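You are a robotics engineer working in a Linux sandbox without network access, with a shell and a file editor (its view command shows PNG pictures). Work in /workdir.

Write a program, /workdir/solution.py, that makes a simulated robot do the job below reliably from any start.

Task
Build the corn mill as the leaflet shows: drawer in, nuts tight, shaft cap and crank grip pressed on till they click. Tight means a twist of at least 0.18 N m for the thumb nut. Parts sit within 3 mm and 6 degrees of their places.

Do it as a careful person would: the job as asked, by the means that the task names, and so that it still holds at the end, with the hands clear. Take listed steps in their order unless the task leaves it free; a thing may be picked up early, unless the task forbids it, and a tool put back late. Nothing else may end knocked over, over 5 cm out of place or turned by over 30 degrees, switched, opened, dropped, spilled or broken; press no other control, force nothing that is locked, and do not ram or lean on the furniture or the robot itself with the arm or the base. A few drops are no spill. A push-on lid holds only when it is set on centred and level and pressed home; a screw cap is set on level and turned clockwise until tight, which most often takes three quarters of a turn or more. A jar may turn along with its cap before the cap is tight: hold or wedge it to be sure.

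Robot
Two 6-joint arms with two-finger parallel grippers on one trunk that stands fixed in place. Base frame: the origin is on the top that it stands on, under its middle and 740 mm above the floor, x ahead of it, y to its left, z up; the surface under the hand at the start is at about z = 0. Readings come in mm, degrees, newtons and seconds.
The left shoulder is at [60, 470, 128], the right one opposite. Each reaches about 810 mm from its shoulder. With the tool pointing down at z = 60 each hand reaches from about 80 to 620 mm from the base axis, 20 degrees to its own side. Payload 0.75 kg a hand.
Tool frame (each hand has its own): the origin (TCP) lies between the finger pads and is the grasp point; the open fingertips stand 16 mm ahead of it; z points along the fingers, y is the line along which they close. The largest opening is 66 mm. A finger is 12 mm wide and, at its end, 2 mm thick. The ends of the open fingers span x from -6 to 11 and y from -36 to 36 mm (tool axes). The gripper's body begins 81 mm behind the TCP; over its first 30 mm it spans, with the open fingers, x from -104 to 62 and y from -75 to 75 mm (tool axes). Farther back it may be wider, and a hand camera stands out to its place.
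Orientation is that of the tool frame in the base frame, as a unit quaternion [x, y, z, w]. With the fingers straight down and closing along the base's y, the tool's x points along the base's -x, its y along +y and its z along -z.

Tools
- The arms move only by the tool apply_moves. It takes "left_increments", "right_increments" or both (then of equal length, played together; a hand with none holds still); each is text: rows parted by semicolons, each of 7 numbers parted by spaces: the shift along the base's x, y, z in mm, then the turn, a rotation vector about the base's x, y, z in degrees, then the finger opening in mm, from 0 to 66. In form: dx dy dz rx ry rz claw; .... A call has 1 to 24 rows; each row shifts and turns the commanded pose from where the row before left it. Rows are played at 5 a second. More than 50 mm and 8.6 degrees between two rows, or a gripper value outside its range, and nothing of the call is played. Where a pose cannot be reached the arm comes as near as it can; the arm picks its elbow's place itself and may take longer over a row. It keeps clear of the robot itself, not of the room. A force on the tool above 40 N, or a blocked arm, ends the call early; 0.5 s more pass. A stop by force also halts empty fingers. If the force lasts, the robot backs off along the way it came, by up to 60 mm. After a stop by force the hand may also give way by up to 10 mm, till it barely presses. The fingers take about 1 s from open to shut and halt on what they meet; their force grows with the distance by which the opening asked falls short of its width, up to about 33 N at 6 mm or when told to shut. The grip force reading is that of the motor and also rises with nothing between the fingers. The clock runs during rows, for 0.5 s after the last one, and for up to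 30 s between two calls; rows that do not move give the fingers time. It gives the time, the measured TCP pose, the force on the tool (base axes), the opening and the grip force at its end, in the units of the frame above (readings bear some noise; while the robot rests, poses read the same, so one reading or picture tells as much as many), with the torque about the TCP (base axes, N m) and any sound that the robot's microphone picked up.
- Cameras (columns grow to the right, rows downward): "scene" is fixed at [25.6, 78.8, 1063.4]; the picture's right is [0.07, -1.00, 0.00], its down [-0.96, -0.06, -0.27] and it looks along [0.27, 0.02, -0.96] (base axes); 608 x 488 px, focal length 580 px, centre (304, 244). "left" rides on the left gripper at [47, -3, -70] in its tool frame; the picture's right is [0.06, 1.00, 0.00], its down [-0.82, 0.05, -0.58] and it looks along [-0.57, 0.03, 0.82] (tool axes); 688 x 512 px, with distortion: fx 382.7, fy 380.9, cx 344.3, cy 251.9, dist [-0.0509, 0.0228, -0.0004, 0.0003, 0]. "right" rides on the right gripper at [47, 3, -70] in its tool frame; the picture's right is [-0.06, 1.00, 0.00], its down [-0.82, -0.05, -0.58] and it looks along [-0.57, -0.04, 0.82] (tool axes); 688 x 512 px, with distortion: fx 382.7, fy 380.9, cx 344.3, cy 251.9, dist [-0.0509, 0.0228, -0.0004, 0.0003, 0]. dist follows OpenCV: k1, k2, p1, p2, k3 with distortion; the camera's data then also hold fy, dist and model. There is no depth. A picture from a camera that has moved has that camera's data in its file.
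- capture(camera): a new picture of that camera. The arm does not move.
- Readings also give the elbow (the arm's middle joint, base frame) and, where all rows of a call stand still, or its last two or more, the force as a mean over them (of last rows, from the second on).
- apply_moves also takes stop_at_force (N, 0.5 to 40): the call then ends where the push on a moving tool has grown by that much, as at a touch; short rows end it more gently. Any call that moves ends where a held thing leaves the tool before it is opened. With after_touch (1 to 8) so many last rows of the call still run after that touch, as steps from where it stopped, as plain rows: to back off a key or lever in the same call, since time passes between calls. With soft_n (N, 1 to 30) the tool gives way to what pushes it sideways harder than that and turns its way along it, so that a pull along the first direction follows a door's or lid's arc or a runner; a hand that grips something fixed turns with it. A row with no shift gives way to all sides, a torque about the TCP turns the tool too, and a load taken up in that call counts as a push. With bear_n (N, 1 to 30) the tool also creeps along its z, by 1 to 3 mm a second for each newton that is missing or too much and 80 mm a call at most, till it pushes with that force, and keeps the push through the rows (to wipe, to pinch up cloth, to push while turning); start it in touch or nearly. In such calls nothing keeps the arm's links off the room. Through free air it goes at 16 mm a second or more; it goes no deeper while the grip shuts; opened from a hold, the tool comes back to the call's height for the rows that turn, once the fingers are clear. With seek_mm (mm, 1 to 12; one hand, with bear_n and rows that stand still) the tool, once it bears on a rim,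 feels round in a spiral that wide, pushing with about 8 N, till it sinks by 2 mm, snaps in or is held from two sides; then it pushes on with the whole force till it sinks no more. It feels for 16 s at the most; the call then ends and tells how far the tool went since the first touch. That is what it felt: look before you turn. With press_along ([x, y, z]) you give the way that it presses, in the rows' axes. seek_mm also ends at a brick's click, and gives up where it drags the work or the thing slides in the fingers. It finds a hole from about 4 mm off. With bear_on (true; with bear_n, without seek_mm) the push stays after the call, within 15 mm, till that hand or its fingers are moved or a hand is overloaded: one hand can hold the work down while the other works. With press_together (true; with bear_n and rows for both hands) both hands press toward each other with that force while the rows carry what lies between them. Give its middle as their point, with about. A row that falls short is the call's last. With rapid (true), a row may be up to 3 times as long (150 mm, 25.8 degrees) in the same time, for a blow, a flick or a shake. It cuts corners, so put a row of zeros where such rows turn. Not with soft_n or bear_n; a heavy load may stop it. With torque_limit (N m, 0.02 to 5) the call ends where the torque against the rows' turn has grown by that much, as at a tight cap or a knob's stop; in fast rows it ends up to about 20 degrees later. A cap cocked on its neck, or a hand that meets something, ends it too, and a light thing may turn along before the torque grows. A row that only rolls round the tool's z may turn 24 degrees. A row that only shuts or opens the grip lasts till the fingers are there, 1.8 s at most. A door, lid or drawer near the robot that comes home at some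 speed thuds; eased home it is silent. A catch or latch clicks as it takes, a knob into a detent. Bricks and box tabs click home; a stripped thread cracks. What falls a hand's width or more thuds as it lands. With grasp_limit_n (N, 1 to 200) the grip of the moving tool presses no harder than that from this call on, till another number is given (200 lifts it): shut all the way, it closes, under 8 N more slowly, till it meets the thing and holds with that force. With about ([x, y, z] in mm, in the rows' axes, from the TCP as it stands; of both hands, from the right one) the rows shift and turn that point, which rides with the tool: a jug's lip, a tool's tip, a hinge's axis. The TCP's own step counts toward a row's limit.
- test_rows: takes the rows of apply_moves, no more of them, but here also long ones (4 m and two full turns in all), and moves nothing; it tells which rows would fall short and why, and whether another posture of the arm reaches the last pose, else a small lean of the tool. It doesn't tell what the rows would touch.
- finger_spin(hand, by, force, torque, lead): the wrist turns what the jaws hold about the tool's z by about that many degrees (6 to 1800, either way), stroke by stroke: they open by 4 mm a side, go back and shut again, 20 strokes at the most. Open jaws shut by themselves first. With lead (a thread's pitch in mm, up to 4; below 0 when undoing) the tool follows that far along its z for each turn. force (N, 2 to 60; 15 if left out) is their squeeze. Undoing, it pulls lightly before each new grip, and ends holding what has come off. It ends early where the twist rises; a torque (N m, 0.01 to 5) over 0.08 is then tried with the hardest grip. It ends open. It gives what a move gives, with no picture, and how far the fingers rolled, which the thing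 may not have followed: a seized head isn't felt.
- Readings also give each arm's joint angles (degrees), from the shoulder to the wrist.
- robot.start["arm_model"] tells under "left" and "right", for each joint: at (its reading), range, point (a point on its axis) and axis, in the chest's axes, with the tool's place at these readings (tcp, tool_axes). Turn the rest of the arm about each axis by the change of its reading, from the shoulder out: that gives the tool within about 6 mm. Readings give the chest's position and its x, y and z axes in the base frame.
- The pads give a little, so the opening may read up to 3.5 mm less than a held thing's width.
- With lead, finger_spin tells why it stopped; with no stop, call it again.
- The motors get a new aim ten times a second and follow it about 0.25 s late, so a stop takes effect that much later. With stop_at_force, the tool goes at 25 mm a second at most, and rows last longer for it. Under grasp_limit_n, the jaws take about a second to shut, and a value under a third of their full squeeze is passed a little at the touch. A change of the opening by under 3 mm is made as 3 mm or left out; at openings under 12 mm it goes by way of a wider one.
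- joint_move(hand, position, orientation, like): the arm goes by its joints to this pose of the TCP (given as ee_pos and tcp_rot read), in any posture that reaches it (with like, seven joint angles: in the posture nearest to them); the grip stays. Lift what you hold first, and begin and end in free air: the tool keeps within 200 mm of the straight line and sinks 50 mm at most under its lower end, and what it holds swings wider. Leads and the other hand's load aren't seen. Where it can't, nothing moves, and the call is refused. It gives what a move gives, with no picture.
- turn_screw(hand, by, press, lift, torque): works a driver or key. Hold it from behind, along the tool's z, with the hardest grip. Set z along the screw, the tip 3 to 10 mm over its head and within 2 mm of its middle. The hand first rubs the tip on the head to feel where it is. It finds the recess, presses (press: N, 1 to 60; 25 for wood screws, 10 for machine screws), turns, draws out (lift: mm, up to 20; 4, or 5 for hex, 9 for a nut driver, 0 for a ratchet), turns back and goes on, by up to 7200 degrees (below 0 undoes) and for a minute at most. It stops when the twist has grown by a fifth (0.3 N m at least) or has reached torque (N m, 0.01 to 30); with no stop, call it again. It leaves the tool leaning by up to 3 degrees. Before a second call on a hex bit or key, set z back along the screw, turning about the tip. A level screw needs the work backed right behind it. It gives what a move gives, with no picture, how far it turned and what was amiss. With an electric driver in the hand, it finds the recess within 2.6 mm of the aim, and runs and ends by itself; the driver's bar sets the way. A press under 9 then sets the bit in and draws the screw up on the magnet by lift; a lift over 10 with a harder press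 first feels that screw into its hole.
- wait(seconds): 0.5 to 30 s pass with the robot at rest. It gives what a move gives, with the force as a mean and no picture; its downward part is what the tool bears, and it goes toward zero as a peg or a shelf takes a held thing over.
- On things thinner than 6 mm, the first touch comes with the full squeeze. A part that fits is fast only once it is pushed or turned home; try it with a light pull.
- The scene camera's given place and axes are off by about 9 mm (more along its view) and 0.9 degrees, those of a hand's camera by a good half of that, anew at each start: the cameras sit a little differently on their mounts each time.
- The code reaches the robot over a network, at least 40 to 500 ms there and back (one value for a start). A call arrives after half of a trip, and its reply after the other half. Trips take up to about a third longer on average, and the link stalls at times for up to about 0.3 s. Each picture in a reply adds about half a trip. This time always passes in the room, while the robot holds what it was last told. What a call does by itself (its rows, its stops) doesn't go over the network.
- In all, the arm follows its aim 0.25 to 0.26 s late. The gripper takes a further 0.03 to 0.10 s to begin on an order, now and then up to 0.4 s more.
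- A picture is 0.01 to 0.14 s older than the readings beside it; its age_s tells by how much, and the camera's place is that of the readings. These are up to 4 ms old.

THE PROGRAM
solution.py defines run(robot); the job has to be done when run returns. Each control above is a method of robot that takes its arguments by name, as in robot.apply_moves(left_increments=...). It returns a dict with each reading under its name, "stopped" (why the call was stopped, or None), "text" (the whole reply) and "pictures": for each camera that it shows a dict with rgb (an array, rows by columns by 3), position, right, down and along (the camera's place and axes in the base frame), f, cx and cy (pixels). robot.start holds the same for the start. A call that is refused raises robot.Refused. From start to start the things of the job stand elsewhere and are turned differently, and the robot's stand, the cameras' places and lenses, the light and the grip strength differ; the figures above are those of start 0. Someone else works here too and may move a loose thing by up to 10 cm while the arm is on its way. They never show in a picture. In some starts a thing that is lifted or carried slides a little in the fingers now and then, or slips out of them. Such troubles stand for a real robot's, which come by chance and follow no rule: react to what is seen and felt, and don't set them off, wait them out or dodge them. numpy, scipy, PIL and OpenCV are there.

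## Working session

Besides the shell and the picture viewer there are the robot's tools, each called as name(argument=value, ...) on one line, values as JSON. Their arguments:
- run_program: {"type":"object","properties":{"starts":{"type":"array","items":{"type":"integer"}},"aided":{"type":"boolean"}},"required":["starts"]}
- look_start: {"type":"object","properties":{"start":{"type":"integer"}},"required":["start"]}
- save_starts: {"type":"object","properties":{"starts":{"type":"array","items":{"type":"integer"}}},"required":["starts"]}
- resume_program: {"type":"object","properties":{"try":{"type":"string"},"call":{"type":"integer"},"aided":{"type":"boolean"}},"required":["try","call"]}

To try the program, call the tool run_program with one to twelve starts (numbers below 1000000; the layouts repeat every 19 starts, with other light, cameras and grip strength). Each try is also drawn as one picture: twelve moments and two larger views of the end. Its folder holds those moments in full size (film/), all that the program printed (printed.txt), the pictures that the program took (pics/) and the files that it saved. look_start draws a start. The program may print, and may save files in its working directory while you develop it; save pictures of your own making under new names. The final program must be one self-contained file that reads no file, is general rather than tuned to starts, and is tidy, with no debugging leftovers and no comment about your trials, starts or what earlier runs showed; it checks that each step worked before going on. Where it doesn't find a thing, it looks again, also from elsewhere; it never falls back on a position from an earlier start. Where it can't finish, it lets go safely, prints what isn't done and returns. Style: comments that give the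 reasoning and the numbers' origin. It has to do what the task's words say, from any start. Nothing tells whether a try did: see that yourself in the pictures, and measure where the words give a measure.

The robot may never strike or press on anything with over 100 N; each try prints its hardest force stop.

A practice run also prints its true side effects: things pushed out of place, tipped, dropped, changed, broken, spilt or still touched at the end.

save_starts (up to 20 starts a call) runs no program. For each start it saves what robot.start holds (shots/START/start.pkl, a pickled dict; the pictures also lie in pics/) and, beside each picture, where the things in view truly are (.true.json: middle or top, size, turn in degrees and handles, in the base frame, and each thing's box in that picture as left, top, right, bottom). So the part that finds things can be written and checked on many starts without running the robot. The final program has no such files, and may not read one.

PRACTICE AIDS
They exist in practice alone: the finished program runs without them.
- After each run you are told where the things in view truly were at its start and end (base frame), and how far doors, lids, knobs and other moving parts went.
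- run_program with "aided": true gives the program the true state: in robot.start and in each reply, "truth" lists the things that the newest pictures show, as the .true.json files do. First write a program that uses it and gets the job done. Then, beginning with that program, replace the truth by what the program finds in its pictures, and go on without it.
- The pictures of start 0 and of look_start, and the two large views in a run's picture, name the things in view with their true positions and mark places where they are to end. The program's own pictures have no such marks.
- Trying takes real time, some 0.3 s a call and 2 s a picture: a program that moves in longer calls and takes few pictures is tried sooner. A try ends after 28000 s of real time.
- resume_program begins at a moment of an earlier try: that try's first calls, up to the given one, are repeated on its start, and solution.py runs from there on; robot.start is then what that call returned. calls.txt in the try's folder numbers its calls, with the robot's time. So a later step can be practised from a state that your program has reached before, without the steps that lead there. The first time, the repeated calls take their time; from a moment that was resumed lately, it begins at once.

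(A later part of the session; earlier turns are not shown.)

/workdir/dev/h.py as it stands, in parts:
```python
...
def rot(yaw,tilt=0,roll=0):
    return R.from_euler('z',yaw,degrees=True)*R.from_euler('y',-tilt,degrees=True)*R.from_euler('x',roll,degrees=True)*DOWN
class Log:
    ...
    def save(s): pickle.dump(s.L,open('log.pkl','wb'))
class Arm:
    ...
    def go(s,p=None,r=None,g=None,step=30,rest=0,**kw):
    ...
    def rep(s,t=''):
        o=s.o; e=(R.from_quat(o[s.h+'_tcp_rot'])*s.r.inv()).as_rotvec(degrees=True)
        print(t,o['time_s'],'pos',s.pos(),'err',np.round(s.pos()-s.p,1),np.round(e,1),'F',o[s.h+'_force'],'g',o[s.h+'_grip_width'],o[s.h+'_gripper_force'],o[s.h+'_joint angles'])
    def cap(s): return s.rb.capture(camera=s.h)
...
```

```bash
cd /workdir; head -75 runs/004_start3/printed.txt | cut -c1-420
```

```text
[{'name': 'mill body', 'centre': [364.0, 113.0, 92.0], 'size': [156.0, 140.0, 184.0], 'yaw': -31.0, 'tilt': 0, 'foot_top_z': [0.0, 184.0]}, {'name': 'meal drawer', 'centre': [429.0, 430.0, 29.0], 'size': [102.0, 141.0, 49.0], 'yaw': -90.0, 'tilt': 0, 'foot_top_z': [4.0, 53.0]}, {'name': 'burr spring', 'centre': [260.0, -130.0, 11.0], 'size': [16.0, 16.0, 14.0], 'yaw': -90.0, 'tilt': 0, 'foot_top_z': [4.0, 18.0]}, {'n
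 3.5 pos [ 367.5 -130.3  201.9] err [-2.5 -0.3  1.9] [ 0.3 -0.2 -0.1] F [-0.2, -0.1, 3.2] g 65.9 0.0 [47.8, 19.7, 0.0, 68.2, 0.1, 91.8, 47.9]
taken
dict_keys(['stopped', 'text', 'taken', 'truth', 'pictures'])
0+1 4.5 pos [ 368.3 -130.2  200.1] err [-2.7 -0.2  0.1] [ 0.2 -0.1 -0.1] F [-6.5, -5.0, -1.0] g 65.9 0.0 [47.8, 19.9, 0.0, 68.2, 0.1, 91.7, 47.8]
0+1 5.3 pos [ 368.7 -130.4  199.7] err [-3.3 -0.4 -0.3] [ 0.2 -0.1 -0.1] F [-7.8, -8.7, -2.8] g 65.9 0.0 [47.7, 19.9, 0.0, 68.2, 0.1, 91.8, 47.7]
0+1 6.2 pos [ 370.2 -130.8  199.6] err [-2.8 -0.8 -0.4] [ 0.1  0.  -0.1] F [-11.2, -11.9, -6.1] g 65.9 0.0 [47.5, 20.2, 0.0, 67.8, 0.1, 91.9, 47.6]
0+1 7.1 pos [ 370.6 -131.1  199.6] err [-3.4 -1.1 -0.4] [ 0.1 -0.1 -0.1] F [-8.9, -7.8, -4.4] g 65.9 0.1 [47.5, 20.2, 0.0, 67.8, 0.1, 91.9, 47.5]
0+1 8.2 pos [ 371.9 -130.9  199.4] err [-3.1 -0.9 -0.6] [ 0.1 -0.1 -0.1] F [-10.9, -12.3, -6.4] g 65.9 0.1 [47.3, 20.4, 0.0, 67.5, 0.1, 91.9, 47.4]
0+1 9.0 pos [ 372.5 -131.3  199.7] err [-3.5 -1.3 -0.3] [ 0.2 -0.1 -0.1] F [-9.3, -10.0, -5.1] g 65.9 0.0 [47.2, 20.4, 0.0, 67.5, 0.1, 91.9, 47.3]
0+1 9.9 pos [ 374.1 -131.2  199.6] err [-2.9 -1.2 -0.4] [ 0.2 -0.1 -0.1] F [-10.9, -9.8, -6.2] g 65.9 0.0 [47.1, 20.7, 0.0, 67.2, 0.1, 92.0, 47.2]
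0+1 10.7 pos [ 375.6 -131.3  199.2] err [-2.4 -1.3 -0.8] [ 0.2 -0.1 -0.1] F [-10.6, -11.9, -6.6] g 65.9 0.1 [47.0, 20.9, 0.0, 66.8, 0.1, 92.1, 47.0]
0-1 11.8 pos [ 375.6 -131.4  199.3] err [-1.4 -1.4 -0.7] [ 0.1 -0.1 -0.1] F [-6.7, -7.6, -4.8] g 65.9 0.0 [47.0, 20.9, 0.0, 66.8, 0.1, 92.2, 47.0]
0-1 12.7 pos [ 375.6 -131.4  199.4] err [-0.4 -1.4 -0.6] [ 0.2 -0.1 -0.1] F [-5.5, -5.6, -3.7] g 65.9 0.1 [47.0, 20.9, 0.0, 66.8, 0.1, 92.2, 47.0]
0-1 13.5 pos [ 375.6 -131.3  199.4] err [ 0.6 -1.3 -0.6] [ 0.2 -0.1 -0.1] F [1.3, 1.1, 0.3] g 65.9 0.0 [47.0, 20.9, 0.0, 66.8, 0.1, 92.2, 47.0]
0-1 14.4 pos [ 375.4 -131.4  199.2] err [ 1.4 -1.4 -0.8] [ 0.1  0.  -0.2] F [7.4, 7.5, 4.5] g 65.9 0.0 [47.0, 20.9, 0.0, 66.8, 0.1, 92.2, 47.1]
0-1 15.5 pos [ 374.7 -131.4  198.4] err [ 1.7 -1.4 -1.6] [ 0.   0.1 -0.2] F [8.4, 8.3, 4.4] g 65.9 0.1 [47.0, 20.9, 0.0, 66.9, 0.1, 92.2, 47.2]
0-1 16.3 pos [ 373.7 -130.7  198.3] err [ 1.7 -0.7 -1.7] [ 0.   0.1 -0.2] F [7.5, 7.9, 4.9] g 65.9 0.1 [47.2, 20.9, 0.0, 67.0, 0.1, 92.2, 47.3]
0-1 17.2 pos [ 372.8 -131.6  195.9] err [ 1.8 -1.6 -4.1] [-0.3  0.3 -0.2] F [10.2, 10.0, 5.7] g 65.9 0.0 [47.2, 20.9, 0.0, 67.5, 0.1, 92.1, 47.4]
0-1 18.1 pos [ 371.3 -131.   194.5] err [ 1.3 -1.  -5.5] [-0.5  0.5 -0.1] F [10.5, 11.8, 6.8] g 65.9 0.0 [47.4, 20.9, 0.0, 67.7, 0.1, 92.0, 47.5]
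1+1 19.1 pos [ 370.9 -130.8  194.5] err [ 0.9 -1.8 -5.5] [-0.5  0.5 -0.2] F [8.7, 8.8, 4.3] g 65.9 0.1 [47.4, 20.9, 0.0, 67.8, 0.1, 92.0, 47.6]
1+1 19.9 pos [ 370.8 -130.8  194.5] err [ 0.8 -2.8 -5.5] [-0.5  0.5 -0.2] F [7.8, 8.3, 3.4] g 65.9 0.1 [47.5, 20.8, 0.0, 67.8, 0.1, 92.0, 47.6]
1+1 20.8 pos [ 370.6 -130.4  194.7] err [ 0.6 -3.4 -5.3] [-0.5  0.5 -0.2] F [2.5, 2.2, -1.2] g 65.9 0.0 [47.5, 20.8, 0.0, 67.8, 0.1, 92.0, 47.6]
1+1 21.6 pos [ 369.7 -129.7  194.7] err [-0.3 -3.7 -5.3] [-0.5  0.5 -0.1] F [-3.6, -4.7, -4.3] g 65.9 0.0 [47.7, 20.8, 0.0, 67.8, 0.1, 92.0, 47.8]
1+1 22.7 pos [ 369.8 -128.2  196.5] err [-0.2 -3.2 -3.5] [-0.1  0.2 -0.1] F [-7.6, -8.6, -6.5] g 65.9 0.0 [47.8, 20.8, 0.0, 67.5, 0.1, 92.0, 47.9]
1+1 23.5 pos [ 369.7 -126.8  198.2] err [-0.3 -2.8 -1.8] [ 0.1  0.  -0.1] F [-8.9, -10.2, -5.5] g 65.9 0.0 [47.9, 20.8, 0.0, 67.1, 0.1, 92.1, 48.0]
1+1 24.4 pos [ 369.2 -126.3  198.7] err [-0.8 -3.3 -1.3] [ 0.1  0.  -0.1] F [-9.3, -9.7, -5.8] g 65.9 0.1 [48.0, 20.8, 0.0, 67.0, 0.1, 92.1, 48.1]
1+1 25.3 pos [ 369.2 -125.1  199.3] err [-0.8 -3.1 -0.7] [ 0.2 -0.1 -0.1] F [-10.1, -11.1, -6.3] g 65.9 0.0 [48.1, 21.0, 0.0, 66.7, 0.1, 92.2, 48.2]
1-1 26.4 pos [ 369.1 -125.1  199.8] err [-0.9 -2.1 -0.2] [ 0.1  0.  -0.1] F [-2.0, -3.0, 0.1] g 65.9 0.1 [48.1, 21.0, 0.0, 66.6, 0.1, 92.3, 48.2]
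1-1 27.3 pos [ 369.1 -125.1  199.7] err [-0.9 -1.1 -0.3] [ 0.1  0.  -0.1] F [2.9, 3.3, 3.9] g 65.9 0.1 [48.1, 21.0, 0.0, 66.6, 0.1, 92.3, 48.2]
1-1 28.3 pos [ 369.1 -125.1  199.6] err [-0.9 -0.1 -0.4] [ 0.1  0.  -0.1] F [4.5, 4.9, 4.6] g 65.9 0.1 [48.1, 21.0, 0.0, 66.6, 0.1, 92.3, 48.2]
1-1 29.1 pos [ 368.5 -125.5  198.5] err [-1.5  0.5 -1.5] [ 0.   0.1 -0.1] F [6.8, 8.4, 5.0] g 65.9 0.1 [48.1, 21.0, 0.0, 66.8, 0.1, 92.3, 48.1]
1-1 30.2 pos [ 368.7 -126.2  196.8] err [-1.3  0.8 -3.2] [-0.1  0.2  0. ] F [8.0, 9.5, 4.9] g 65.9 0.0 [48.0, 21.0, 0.0, 67.2, 0.1, 92.1, 48.0]
1-1 31.0 pos [ 368.8 -126.9  195.8] err [-1.2  1.1 -4.2] [-0.2  0.3  0. ] F [9.3, 10.3, 6.1] g 65.9 0.1 [48.0, 21.0, 0.0, 67.4, 0.1, 92.1, 48.0]
1-1 31.9 pos [ 368.6 -128.1  194.3] err [-1.4  0.9 -5.7] [-0.5  0.5  0. ] F [11.3, 11.8, 5.2] g 65.9 0.1 [47.9, 20.9, 0.0, 67.7, 0.1, 92.0, 47.9]
1-1 32.7 pos [ 368.8 -128.8  193.9] err [-1.2  1.2 -6.1] [-0.5  0.5  0. ] F [10.9, 12.2, 5.5] g 65.9 0.0 [47.8, 20.9, 0.0, 67.8, 0.1, 92.0, 47.8]
2+1 33.8 pos [ 369.5 -129.4  193.9] err [-0.5  0.6 -7.1] [-0.5  0.5 -0.1] F [9.1, 11.4, 3.5] g 65.9 0.1 [47.7, 20.9, 0.0, 67.8, 0.1, 92.0, 47.7]
2+1 34.7 pos [ 369.8 -129.8  194. ] err [-0.2  0.2 -8. ] [-0.5  0.5 -0.1] F [5.7, 7.2, -1.2] g 65.9 0.1 [47.6, 20.9, 0.0, 67.9, 0.1, 92.0, 47.7]
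2+1 35.5 pos [ 369.4 -130.4  194.1] err [-0.6 -0.4 -8.9] [-0.5  0.6 -0.1] F [3.0, 4.3, -3.1] g 65.9 0.1 [47.6, 20.9, 0.0, 67.9, 0.1, 92.1, 47.7]
2+1 36.4 pos [ 368.9 -131.   194.4] err [-1.1 -1.  -9.6] [-0.7  0.7 -0.1] F [-1.9, -1.5, -6.5] g 65.9 0.0 [47.6, 20.8, 0.0, 67.8, 0.1, 92.4, 47.7]
2+1 37.4 pos [ 368.9 -130.9  195.7] err [-1.1 -0.9 -9.3] [-0.7  0.7 -0.1] F [-1.8, -2.4, -6.7] g 65.9 0.0 [47.6, 20.8, 0.0, 67.7, 0.1, 92.5, 47.7]
2+1 38.3 pos [ 368.7 -130.9  196.7] err [-1.3 -0.9 -9.3] [-0.7  0.7 -0.1] F [-2.4, -1.7, -6.8] g 65.9 0.0 [47.6, 20.8, 0.0, 67.5, 0.1, 92.7, 47.7]
2+1 39.2 pos [ 368.5 -131.2  197.1] err [-1.5 -1.2 -9.9] [-0.7  0.8 -0.1] F [-0.3, 0.1, -5.7] g 65.9 0.0 [47.6, 20.8, 0.0, 67.4, 0.1, 92.9, 47.7]
2+1 40.0 pos [ 368.6 -131.1  198.7] err [-1.4 -1.1 -9.3] [-0.7  0.7 -0.1] F [-2.6, -1.5, -6.5] g 65.9 0.0 [47.6, 20.8, 0.0, 67.1, 0.1, 93.1, 47.7]
2-1 41.0 pos [ 368.7 -131.1  199.1] err [-1.3 -1.1 -7.9] [-0.6  0.7 -0.1] F [-2.1, -0.5, -5.1] g 65.9 0.1 [47.6, 20.8, 0.0, 67.0, 0.1, 93.2, 47.7]
2-1 41.9 pos [ 368.9 -130.9  199.4] err [-1.1 -0.9 -6.6] [-0.6  0.6 -0.1] F [3.7, 5.2, 1.4] g 65.9 0.1 [47.6, 20.7, 0.0, 67.0, 0.1, 93.1, 47.7]
2-1 42.7 pos [ 369.2 -130.5  199.5] err [-0.8 -0.5 -5.5] [-0.5  0.6 -0.1] F [6.0, 6.4, 2.9] g 65.9 0.1 [47.6, 20.7, 0.0, 67.0, 0.1, 93.0, 47.7]
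2-1 43.6 pos [ 369.6 -130.2  199.3] err [-0.4 -0.2 -4.7] [-0.3  0.3 -0.1] F [9.2, 10.0, 5.5] g 65.9 0.1 [47.6, 20.7, 0.0, 67.1, 0.1, 92.7, 47.7]
2-1 44.7 pos [ 369.6 -130.2  199.3] err [-0.4 -0.2 -3.7] [-0.3  0.3 -0.1] F [6.3, 7.2, 3.6] g 65.9 0.1 [47.6, 20.7, 0.0, 67.1, 0.1, 92.7, 47.7]
2-1 45.5 pos [ 370.  -130.1  198.2] err [ 0.  -0.1 -3.8] [-0.3  0.3 -0.1] F [9.7, 10.2, 5.3] g 65.9 0.1 [47.6, 20.7, 0.0, 67.3, 0.1, 92.5, 47.7]
2-1 46.4 pos [ 369.4 -130.5  195.6] err [-0.6 -0.5 -5.4] [-0.5  0.3 -0.1] F [10.7, 11.9, 5.0] g 65.9 0.1 [47.6, 20.7, 0.0, 67.9, 0.1, 92.1, 47.7]
2-1 47.2 pos [ 369.6 -130.3  195.6] err [-0.4 -0.3 -4.4] [-0.3  0.3 -0.1] F [9.0, 9.7, 5.2] g 65.9 0.1 [47.6, 20.6, 0.0, 67.9, 0.1, 91.9, 47.7]
```

```bash
cd /workdir; cat > solution.py <<'E'
import sys; sys.path.insert(0,'/workdir/dev')
from h import *
def run(robot):
    rb=Log(robot)
    T={}
    for t in robot.start['truth']: T.setdefault(t['name'],[]).append(np.array(t['centre']))
    A=Arm(rb,'right'); B=Arm(rb,'left')
    def look(a,P,yaw,tilt,d,name):
        r=rot(yaw,tilt); al=r.apply([-.57,0,.82])
        p=np.array(P)-al*(d-84)
        a.go([a.p[0],a.p[1],max(a.p[2],a.safe)]); a.go([p[0],p[1],max(p[2],a.safe)],r); a.go(p,rest=1); a.rep(name); a.cap()
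    A.safe=170;B.safe=230
    B.go([300,330,280],rot(0))
    look(A,T['burr spring'][0],20,0,115,'spring')
    look(A,T['crank grip'][0],60,10,130,'grip')
    look(A,[325,-130,12],0,0,150,'nut')
    look(A,T['crank'][0]+[40,0,0],0,-20,140,'crank')
    look(A,T['crank'][0],70,10,130,'crank')
    look(A,T['ring burr'][0],-10,0,150,'ring')
    look(A,[470,-130,100],10,20,160,'shaft')
    look(A,[470,-65,15],20,-10,230,'collar')
    look(A,[405,-65,82],30,-30,130,'pillar')
    A.go([A.p[0],A.p[1],250]); A.go([300,-300,250],rot(30))
    b=T['mill body'][0]
    look(B,[b[0],b[1],74],-40,0,270,'body')
    look(B,[b[0],b[1],74],-50,-25,240,'body')
    look(B,[b[0],b[1],74],-20,30,280,'body')
    B.go([B.p[0],B.p[1],260]); B.go([260,330,240],rot(-20)); B.safe=150
    look(B,T['shaft cap'][0],-20,0,115,'cap')
    look(B,T['mill bridge'][0],-60,-10,170,'bridge')
    look(B,T['meal drawer'][0],0,0,190,'drawer')
    look(B,T['hopper'][0],-30,0,170,'hopper')
    B.go([B.p[0],B.p[1],260]); B.go([300,330,280],rot(0))
    look(A,[b[0],b[1],60],60,35,330,'body front')
    # gripper seen by the other hand
    A.go([A.p[0],A.p[1],280]); A.go([250,-250,280],rot(80,50))
    B.go([250,40,230],rot(0)); A.cap()
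    B.go([250,40,230],rot(-90),g=20,rest=3); A.cap()
    B.go([250,40,230],rot(-180+20),g=20,rest=3); B.rep(); A.cap()
    rb.save()
E
```

```text
(no output)
```

run_program(starts=[3], aided=true)

```text
start 3: the program ran to its end; ended at 109 s after 83 calls; force stops 0; side effects: none; picture: runs/005_start3/film.png
truly, at the start (base frame, mm): mill body middle [364.0, 113.0, 92.0], turned -31.0 degrees; meal drawer middle [429.0, 430.0, 29.0], turned -90.0 degrees; burr spring middle [260.0, -130.0, 11.0], turned -90.0 degrees; burr shaft middle [470.0, -130.0, 67.0], turned -90.0 degrees; ring burr middle [470.0, -192.0, 24.0], turned -90.0 degrees; hopper middle [253.0, 457.0, 36.0], turned 120.0 degrees; brass pillar middle [345.0, -65.0, 43.0], turned -90.0 degrees; brass pillar middle [405.0, -65.0, 43.0], turned -90.0 degrees; mill bridge middle [420.0, 320.0, 10.0], turned -90.0 degrees; shaft collar middle [470.0, -65.0, 15.0], turned -90.0 degrees; crank middle [363.0, -196.0, 16.0], turned -90.0 degrees; thumb nut middle [325.0, -130.0, 12.0], turned -90.0 degrees; thumb nut middle [390.0, -130.0, 12.0], turned -90.0 degrees; crank grip middle [270.0, -65.0, 23.0], turned -90.0 degrees; shaft cap middle [275.0, 330.0, 13.0], turned -90.0 degrees; mill burr tray middle [370.0, -130.0, 10.0], turned -90.0 degrees
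truly, at the end (base frame, mm): mill body middle [364.0, 113.0, 92.0], turned -31.0 degrees; meal drawer middle [429.0, 430.0, 29.0], turned -90.0 degrees; burr shaft middle [470.0, -130.0, 67.0], turned -90.0 degrees; ring burr middle [470.0, -192.0, 24.0], turned -90.0 degrees; hopper middle [253.0, 457.0, 36.0], turned 120.0 degrees; brass pillar middle [345.0, -65.0, 43.0], turned -90.0 degrees; brass pillar middle [405.0, -65.0, 43.0], turned -90.0 degrees; mill bridge middle [420.0, 320.0, 10.0], turned -90.0 degrees; shaft collar middle [470.0, -65.0, 15.0], turned -90.0 degrees; shaft cap middle [275.0, 330.0, 13.0], turned -90.0 degrees; mill burr tray middle [370.0, -130.0, 10.0], turned -90.0 degrees; mill drawer tray middle [370.0, 390.0, 6.0], turned -90.0 degrees
3, 55.9, 41.1]
grip 11.9 pos [253.3 -95.6  62.5] err [-0.5 -2.6  6.9] [ 0.5  0.8 -0. ] F [1.8, 1.7, 4.8] g 65.9 0.0 [62.4, 13.0, 0.0, 106.6, 0.7, 50.4, 2.1]
nut 17.6 pos [ 285.3 -132.2   71.5] err [-2.1 -2.2  5.4] [ 0.5 -0.5  0.1] F [0.9, 1.6, 5.1] g 65.9 0.0 [56.3, 14.8, 0.0, 101.3, -0.1, 63.3, 56.3]
crank 22.7 pos [ 388.6 -198.    74.6] err [-0.1 -2.   4.5] [ 0.6 -0.4 -0.5] F [2.2, 2.1, 4.1] g 65.9 0.0 [34.3, 28.6, 0.0, 80.9, 11.6, 86.6, 32.2]
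crank 29.3 pos [ 350.9 -227.4   55.3] err [-1.  -1.   6.7] [0.7 0.6 0.3] F [1.3, 1.5, 4.2] g 65.9 0.1 [36.5, 7.8, 0.0, 115.7, 8.6, 48.7, -39.0]
ring 35.8 pos [ 432.  -187.    81.4] err [-1.  -1.5  3.3] [ 0.3 -0.4  0. ] F [2.6, 2.6, 5.2] g 65.9 0.0 [37.2, 24.9, 0.0, 83.3, 0.1, 71.3, 47.2]
shaft 40.2 pos [ 409.2 -142.5  144.4] err [ 0.3 -1.7  0.7] [0.1 0.2 0. ] F [3.9, 5.8, 4.2] g 65.9 0.1 [48.1, 14.3, 0.0, 89.5, -13.7, 61.0, 43.2]
collar 44.0 pos [410.8 -85.5 134.3] err [ -1.7   0.4 -13.1] [-0.6  1.3 -0.3] F [21.4, 22.1, 4.9] g 65.9 0.1 [45.8, 46.4, 0.0, 36.2, 5.1, 107.7, 27.1]
pillar 47.2 pos [408.9 -87.7 112.5] err [  7.2 -20.8 -15.3] [  6.6 -14.6  -9. ] F [21.7, 21.6, 4.1] g 65.9 0.0 [45.5, 47.8, 0.0, 38.2, 5.6, 106.8, 25.6]
body 55.3 pos [283.7 182.3 232.8] err [0.9 1.2 6.3] [-0.9  0.3  0.5] F [0.7, -1.0, 4.4] g 65.9 0.1 [51.7, 0.7, 0.0, 88.4, 0.7, 90.5, 12.2]
body 58.8 pos [338.6 140.2 231.4] err [-8.3  6.9  3.9] [-2.8 -1.6  1.5] F [-3.0, 3.8, 1.3] g 65.9 0.1 [49.4, 33.3, 0.0, 43.1, 1.1, 125.5, 1.3]
body 63.9 pos [188.5 183.7 163.6] err [-9.1 10.1  6.3] [-2.7 -3.1  0.8] F [0.3, -1.1, 5.0] g 65.9 0.1 [84.1, -17.8, 0.0, 127.7, -35.4, 58.5, 81.2]
cap 71.5 pos [248.9 343.4  46.2] err [-9.5  7.4  7.8] [-2.4 -3.5  1. ] F [0.5, -1.5, 6.0] g 65.9 0.0 [33.8, -15.2, 0.0, 143.9, 0.1, 47.1, 14.6]
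bridge 76.6 pos [390.6 357.3  94.1] err [-11.4   6.1   6.1] [-3.9 -0.7  1.4] F [2.2, -0.7, 5.2] g 65.9 0.1 [20.4, 7.3, 0.0, 107.5, -2.9, 71.1, -37.2]
drawer 81.8 pos [360.1 437.1 123. ] err [-8.5  7.1  7.1] [-1.3 -3.8  1.1] F [0.9, -0.9, 5.5] g 65.9 0.1 [5.7, -9.4, 0.0, 121.2, 1.0, 64.3, 6.4]
hopper 86.3 pos [201.8 489.6 113.7] err [-8.7  8.1  7.2] [-3.1 -2.8  1.1] F [0.2, -1.0, 5.6] g 65.9 0.1 [-12.9, -41.5, 0.0, 146.8, 3.8, 72.7, -42.9]
body front 94.1 pos [ 264.5 -138.6  106.3] err [ 15.8 -51.9 -38.5] [15.1  0.5 -9.5] F [3.4, 0.0, 2.9] g 65.9 0.0 [57.5, -9.0, 0.0, 139.1, 35.7, 2.6, -25.0]
 108.5 pos [240.6  47.  229.8] err [-9.4  7.  -0.2] [0.8 4.7 1.6] F [-6.0, 10.4, -6.1] g 20.4 0.0 [65.2, 23.1, 0.0, 57.6, 4.0, 101.9, -92.5]
```

```bash
cd /workdir; cat > dev/mont.py <<'E'
import sys,glob
from PIL import Image, ImageDraw
def mont(fs,out,cols=3,rot=True,scale=1.0,crop=None):
    ims=[]
    for f in fs:
        im=Image.open(f).convert('RGB') if isinstance(f,str) else Image.fromarray(f)
        if crop: im=im.crop(crop)
        if rot: im=im.rotate(180)
        im=im.resize((int(im.width*scale),int(im.height*scale)),Image.LANCZOS)
        if isinstance(f,str): ImageDraw.Draw(im).text((3,3),f.split('/')[-1],fill=(0,255,0))
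        ims.append(im)
    w=max(i.width for i in ims);h=max(i.height for i in ims)
    W=Image.new('RGB',(w*min(cols,len(ims)),h*((len(ims)+cols-1)//cols)))
    for j,im in enumerate(ims): W.paste(im,((j%cols)*w,(j//cols)*h))
    W.save(out)
E
python3 -c "
import sys,glob; sys.path.insert(0,'dev')
from mont import *
fs=sorted(glob.glob('runs/005_start3/pics/*.png'))[3:]
print(fs)
mont(fs[:9],'/tmp/a.png',rot=False,crop=(120,30,570,400),scale=1.3); mont(fs[9:],'/tmp/b.png',cols=3,rot=False,scale=.9)"
```

```text
['runs/005_start3/pics/006_right.png', 'runs/005_start3/pics/011_right.png', 'runs/005_start3/pics/016_right.png', 'runs/005_start3/pics/021_right.png', 'runs/005_start3/pics/026_right.png', 'runs/005_start3/pics/031_right.png', 'runs/005_start3/pics/035_right.png', 'runs/005_start3/pics/040_right.png', 'runs/005_start3/pics/045_right.png', 'runs/005_start3/pics/052_left.png', 'runs/005_start3/pics/056_left.png', 'runs/005_start3/pics/061_left.png', 'runs/005_start3/pics/069_left.png', 'runs/005_start3/pics/074_left.png', 'runs/005_start3/pics/079_left.png', 'runs/005_start3/pics/083_left.png', 'runs/005_start3/pics/091_right.png', 'runs/005_start3/pics/096_right.png', 'runs/005_start3/pics/098_right.png', 'runs/005_start3/pics/101_right.png']
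```

View /tmp/a.png

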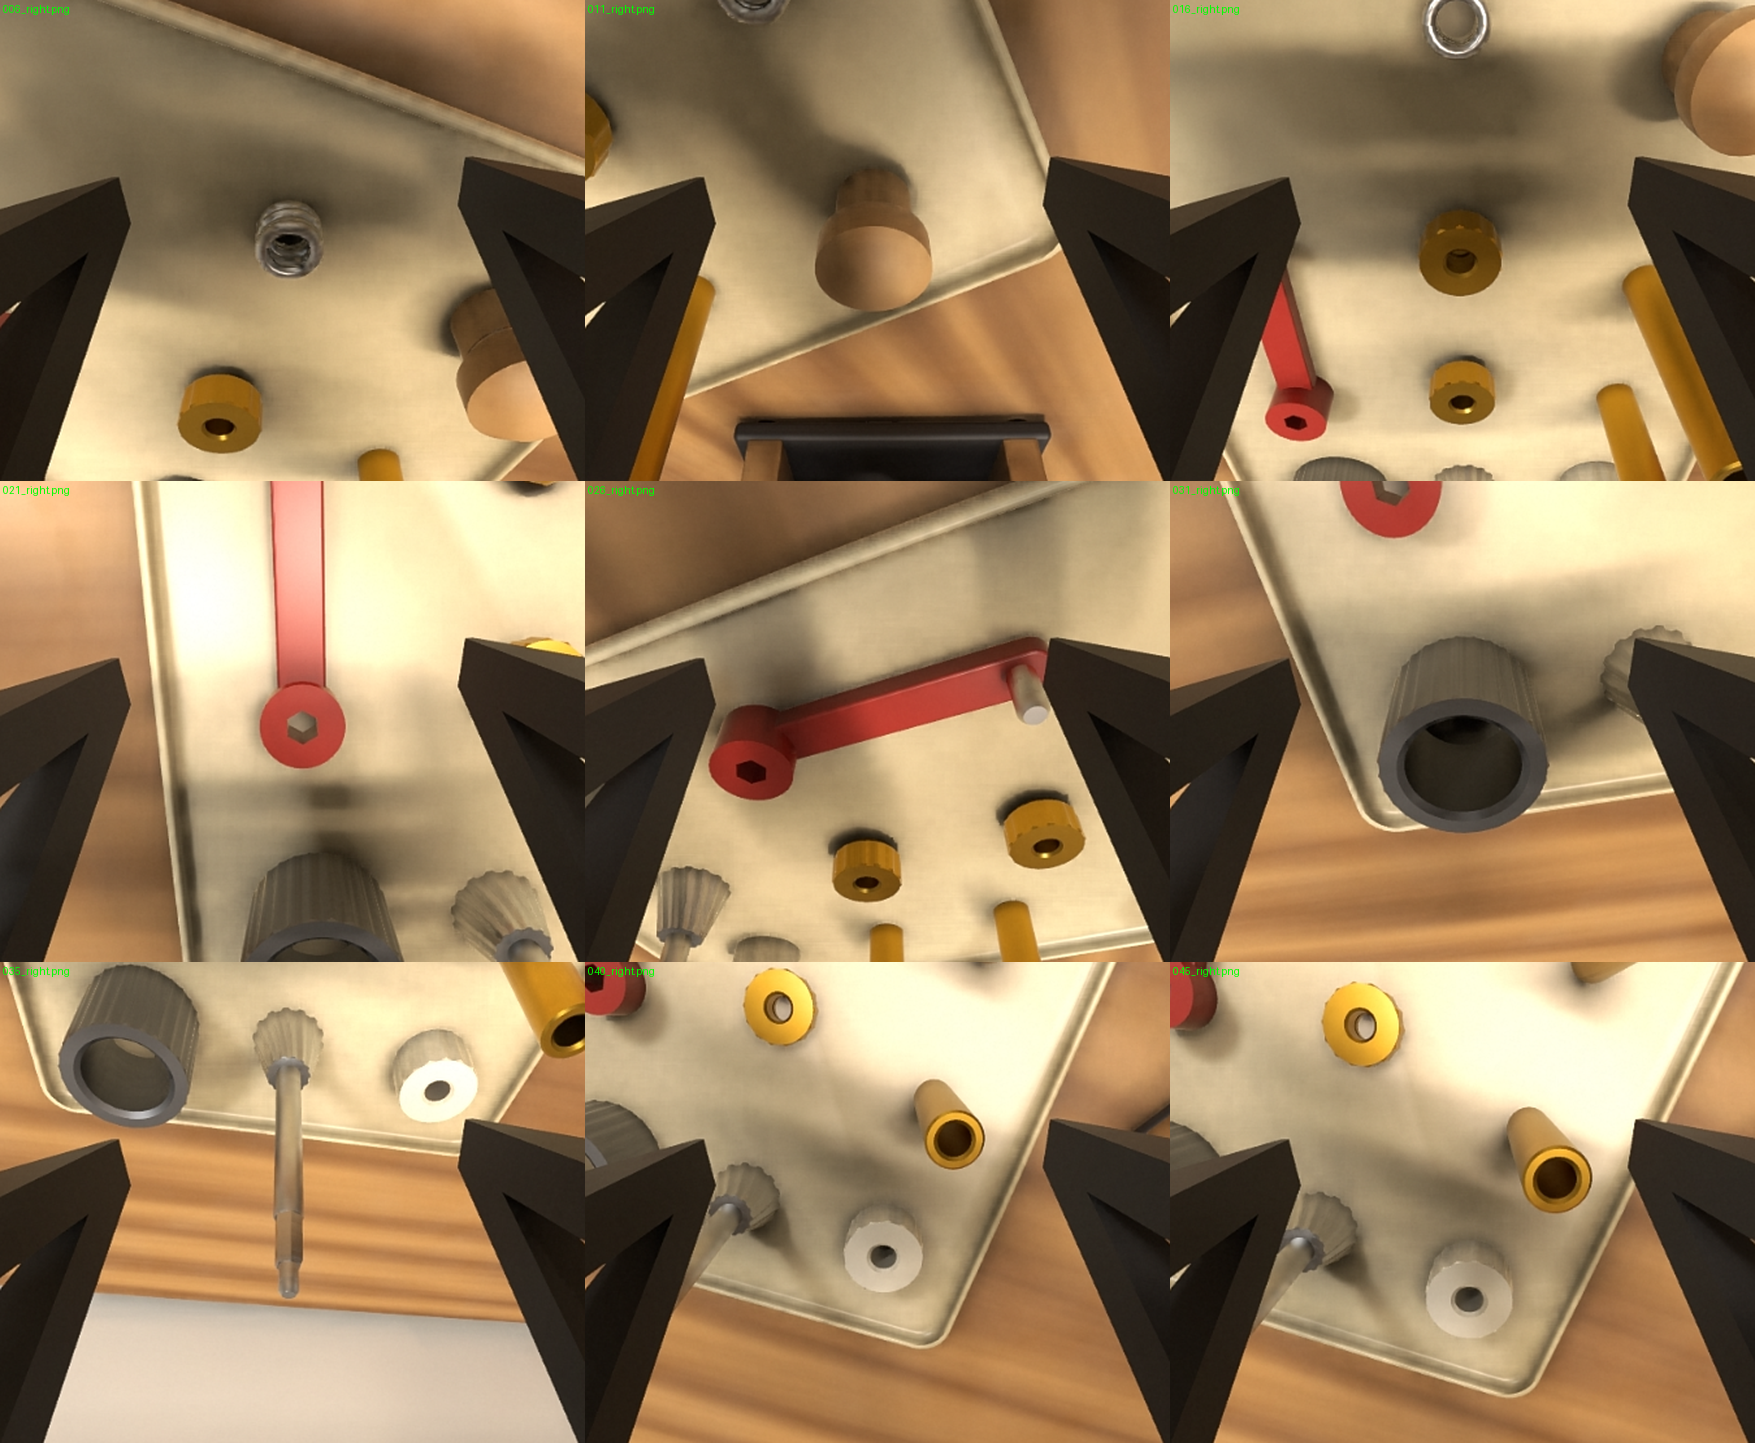

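View /tmp/b.png

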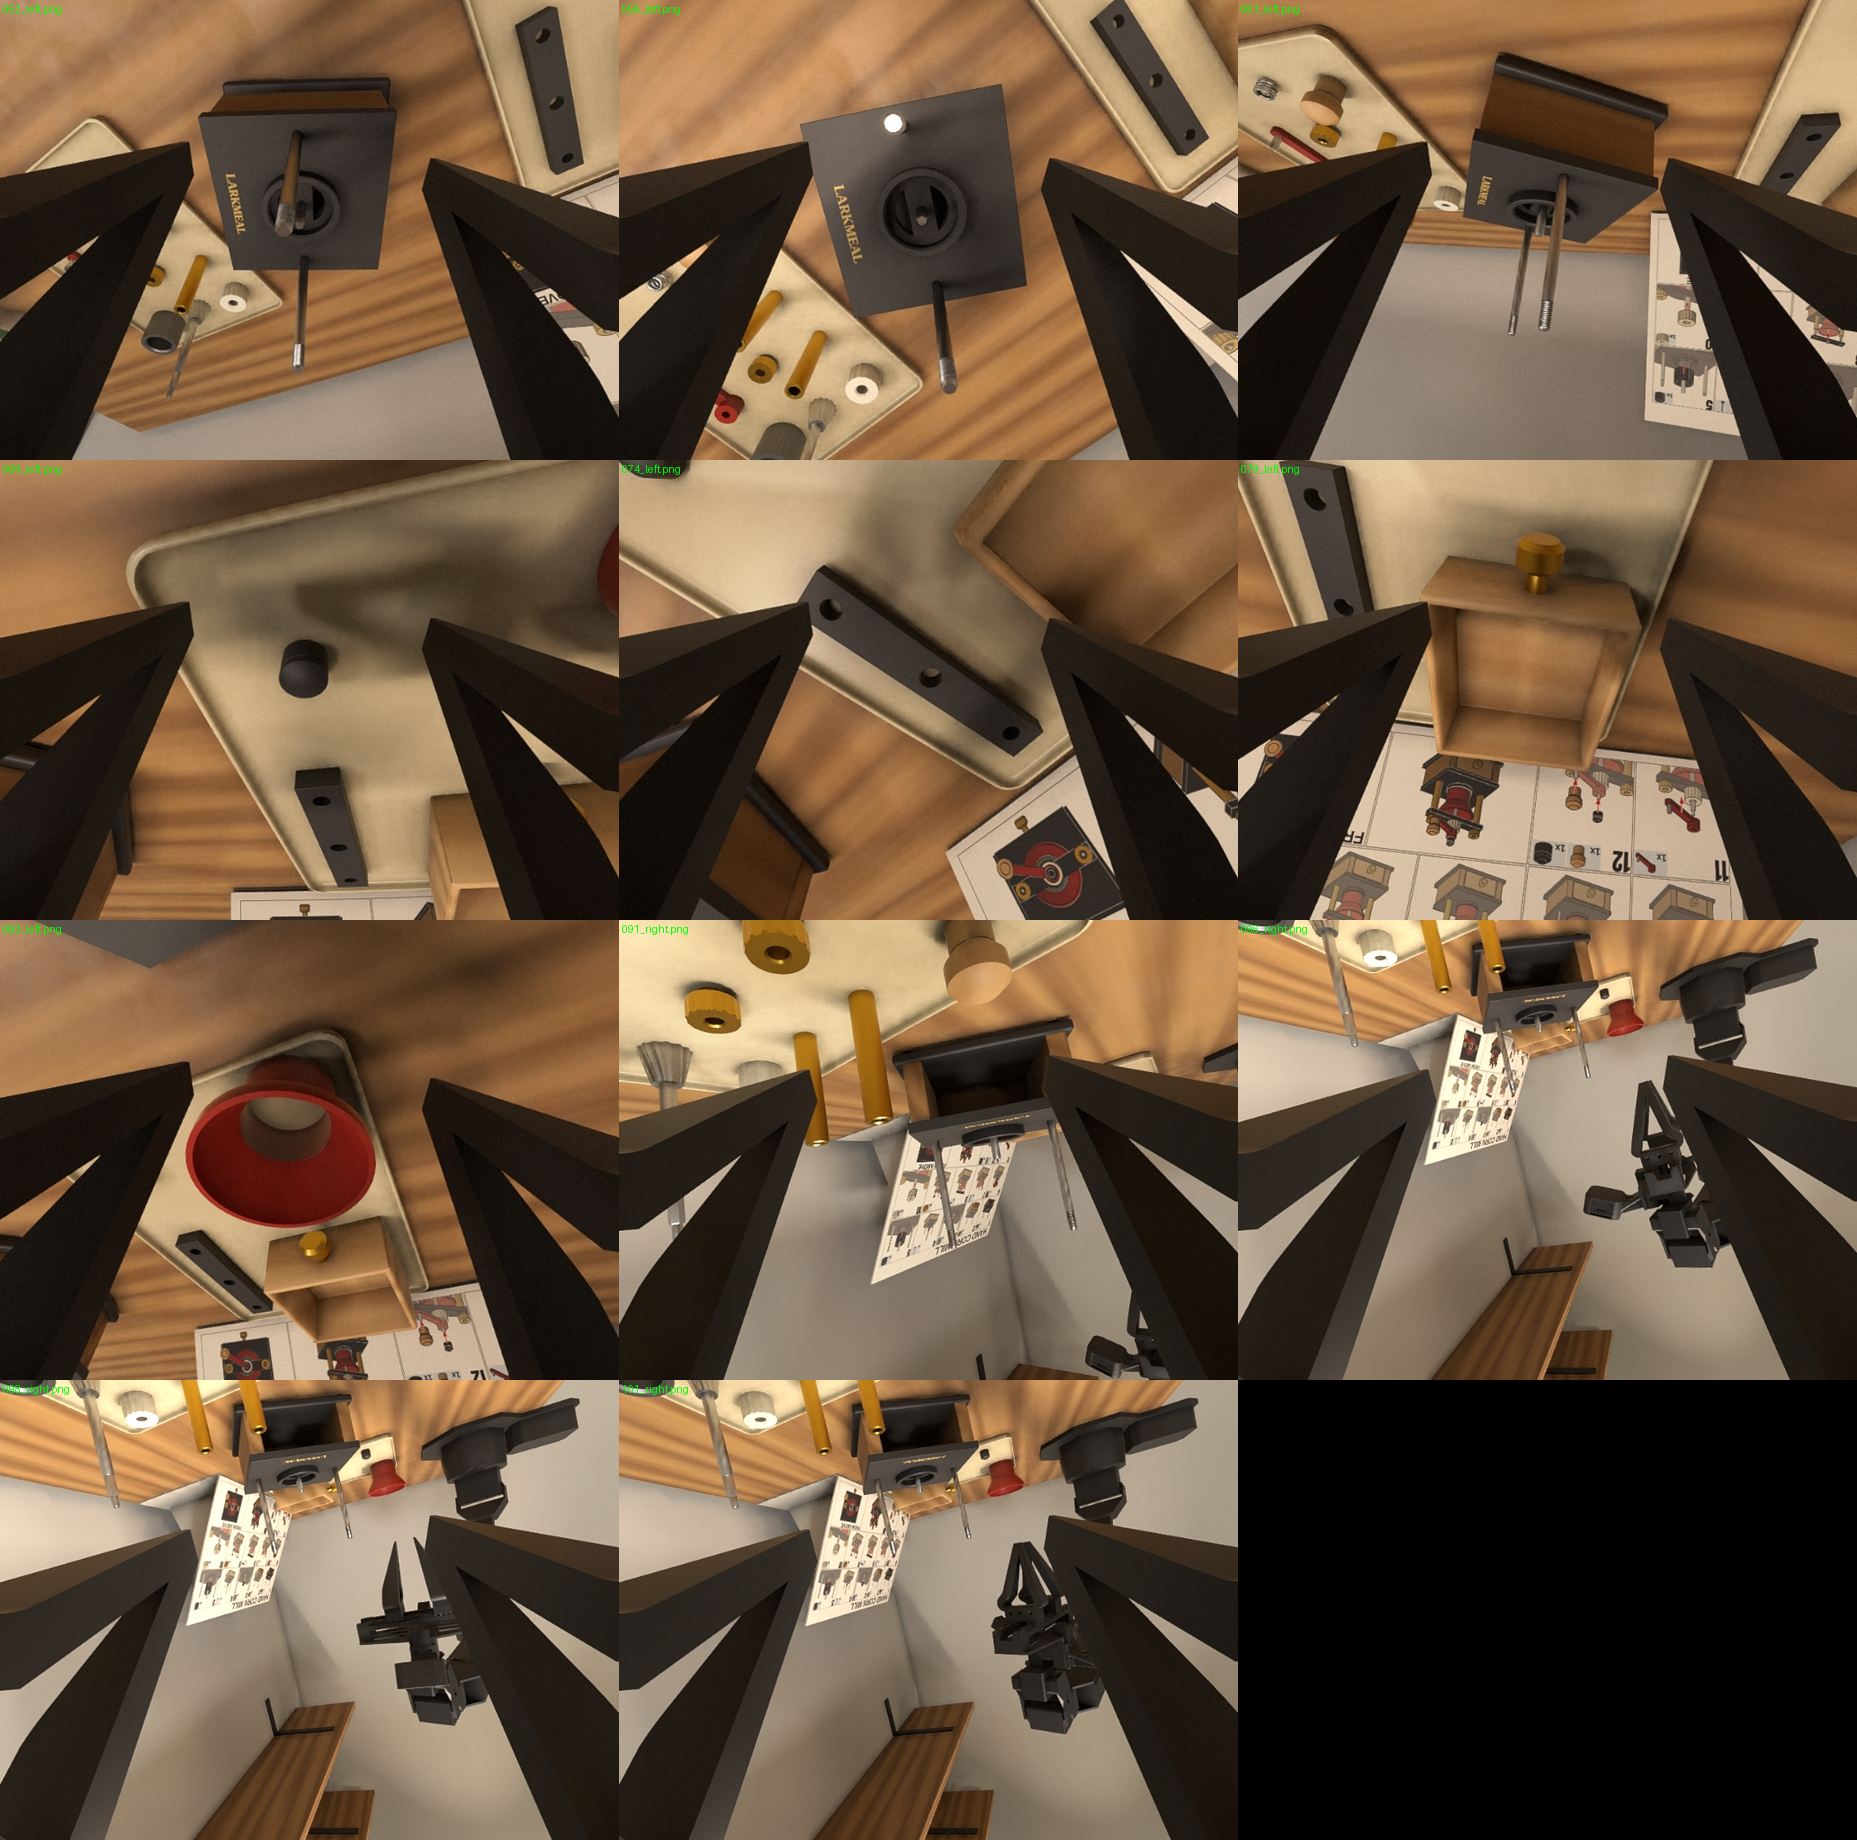

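```bash
cd /workdir
python3 -c "
import sys,glob; sys.path.insert(0,'dev')
from PIL import Image
import numpy as np
def c(f,b,s,g=0.6):
    im=Image.open('runs/005_start3/pics/'+f).crop(b); im=im.resize((int(im.width*s),int(im.height*s)),Image.LANCZOS)
    return Image.fromarray((255*(np.array(im)/255.)**g).astype('uint8'))
W=Image.new('RGB',(1800,1400))
W.paste(c('056_left.png',(190,80,470,450),2.2),(0,0))
W.paste(c('061_left.png',(240,50,490,380),2.4),(620,0))
W.paste(c('091_right.png',(290,100,520,370),2.5),(1225,0))
W.paste(c('096_right.png',(380,160,640,400),2.4),(0,820))
W.paste(c('098_right.png',(380,160,640,400),2.4),(620,820))
W.paste(c('079_left.png',(190,60,460,360),1.95,1),(1250,810))
W.save('/tmp/a.png')"
```

```text
(no output)
```

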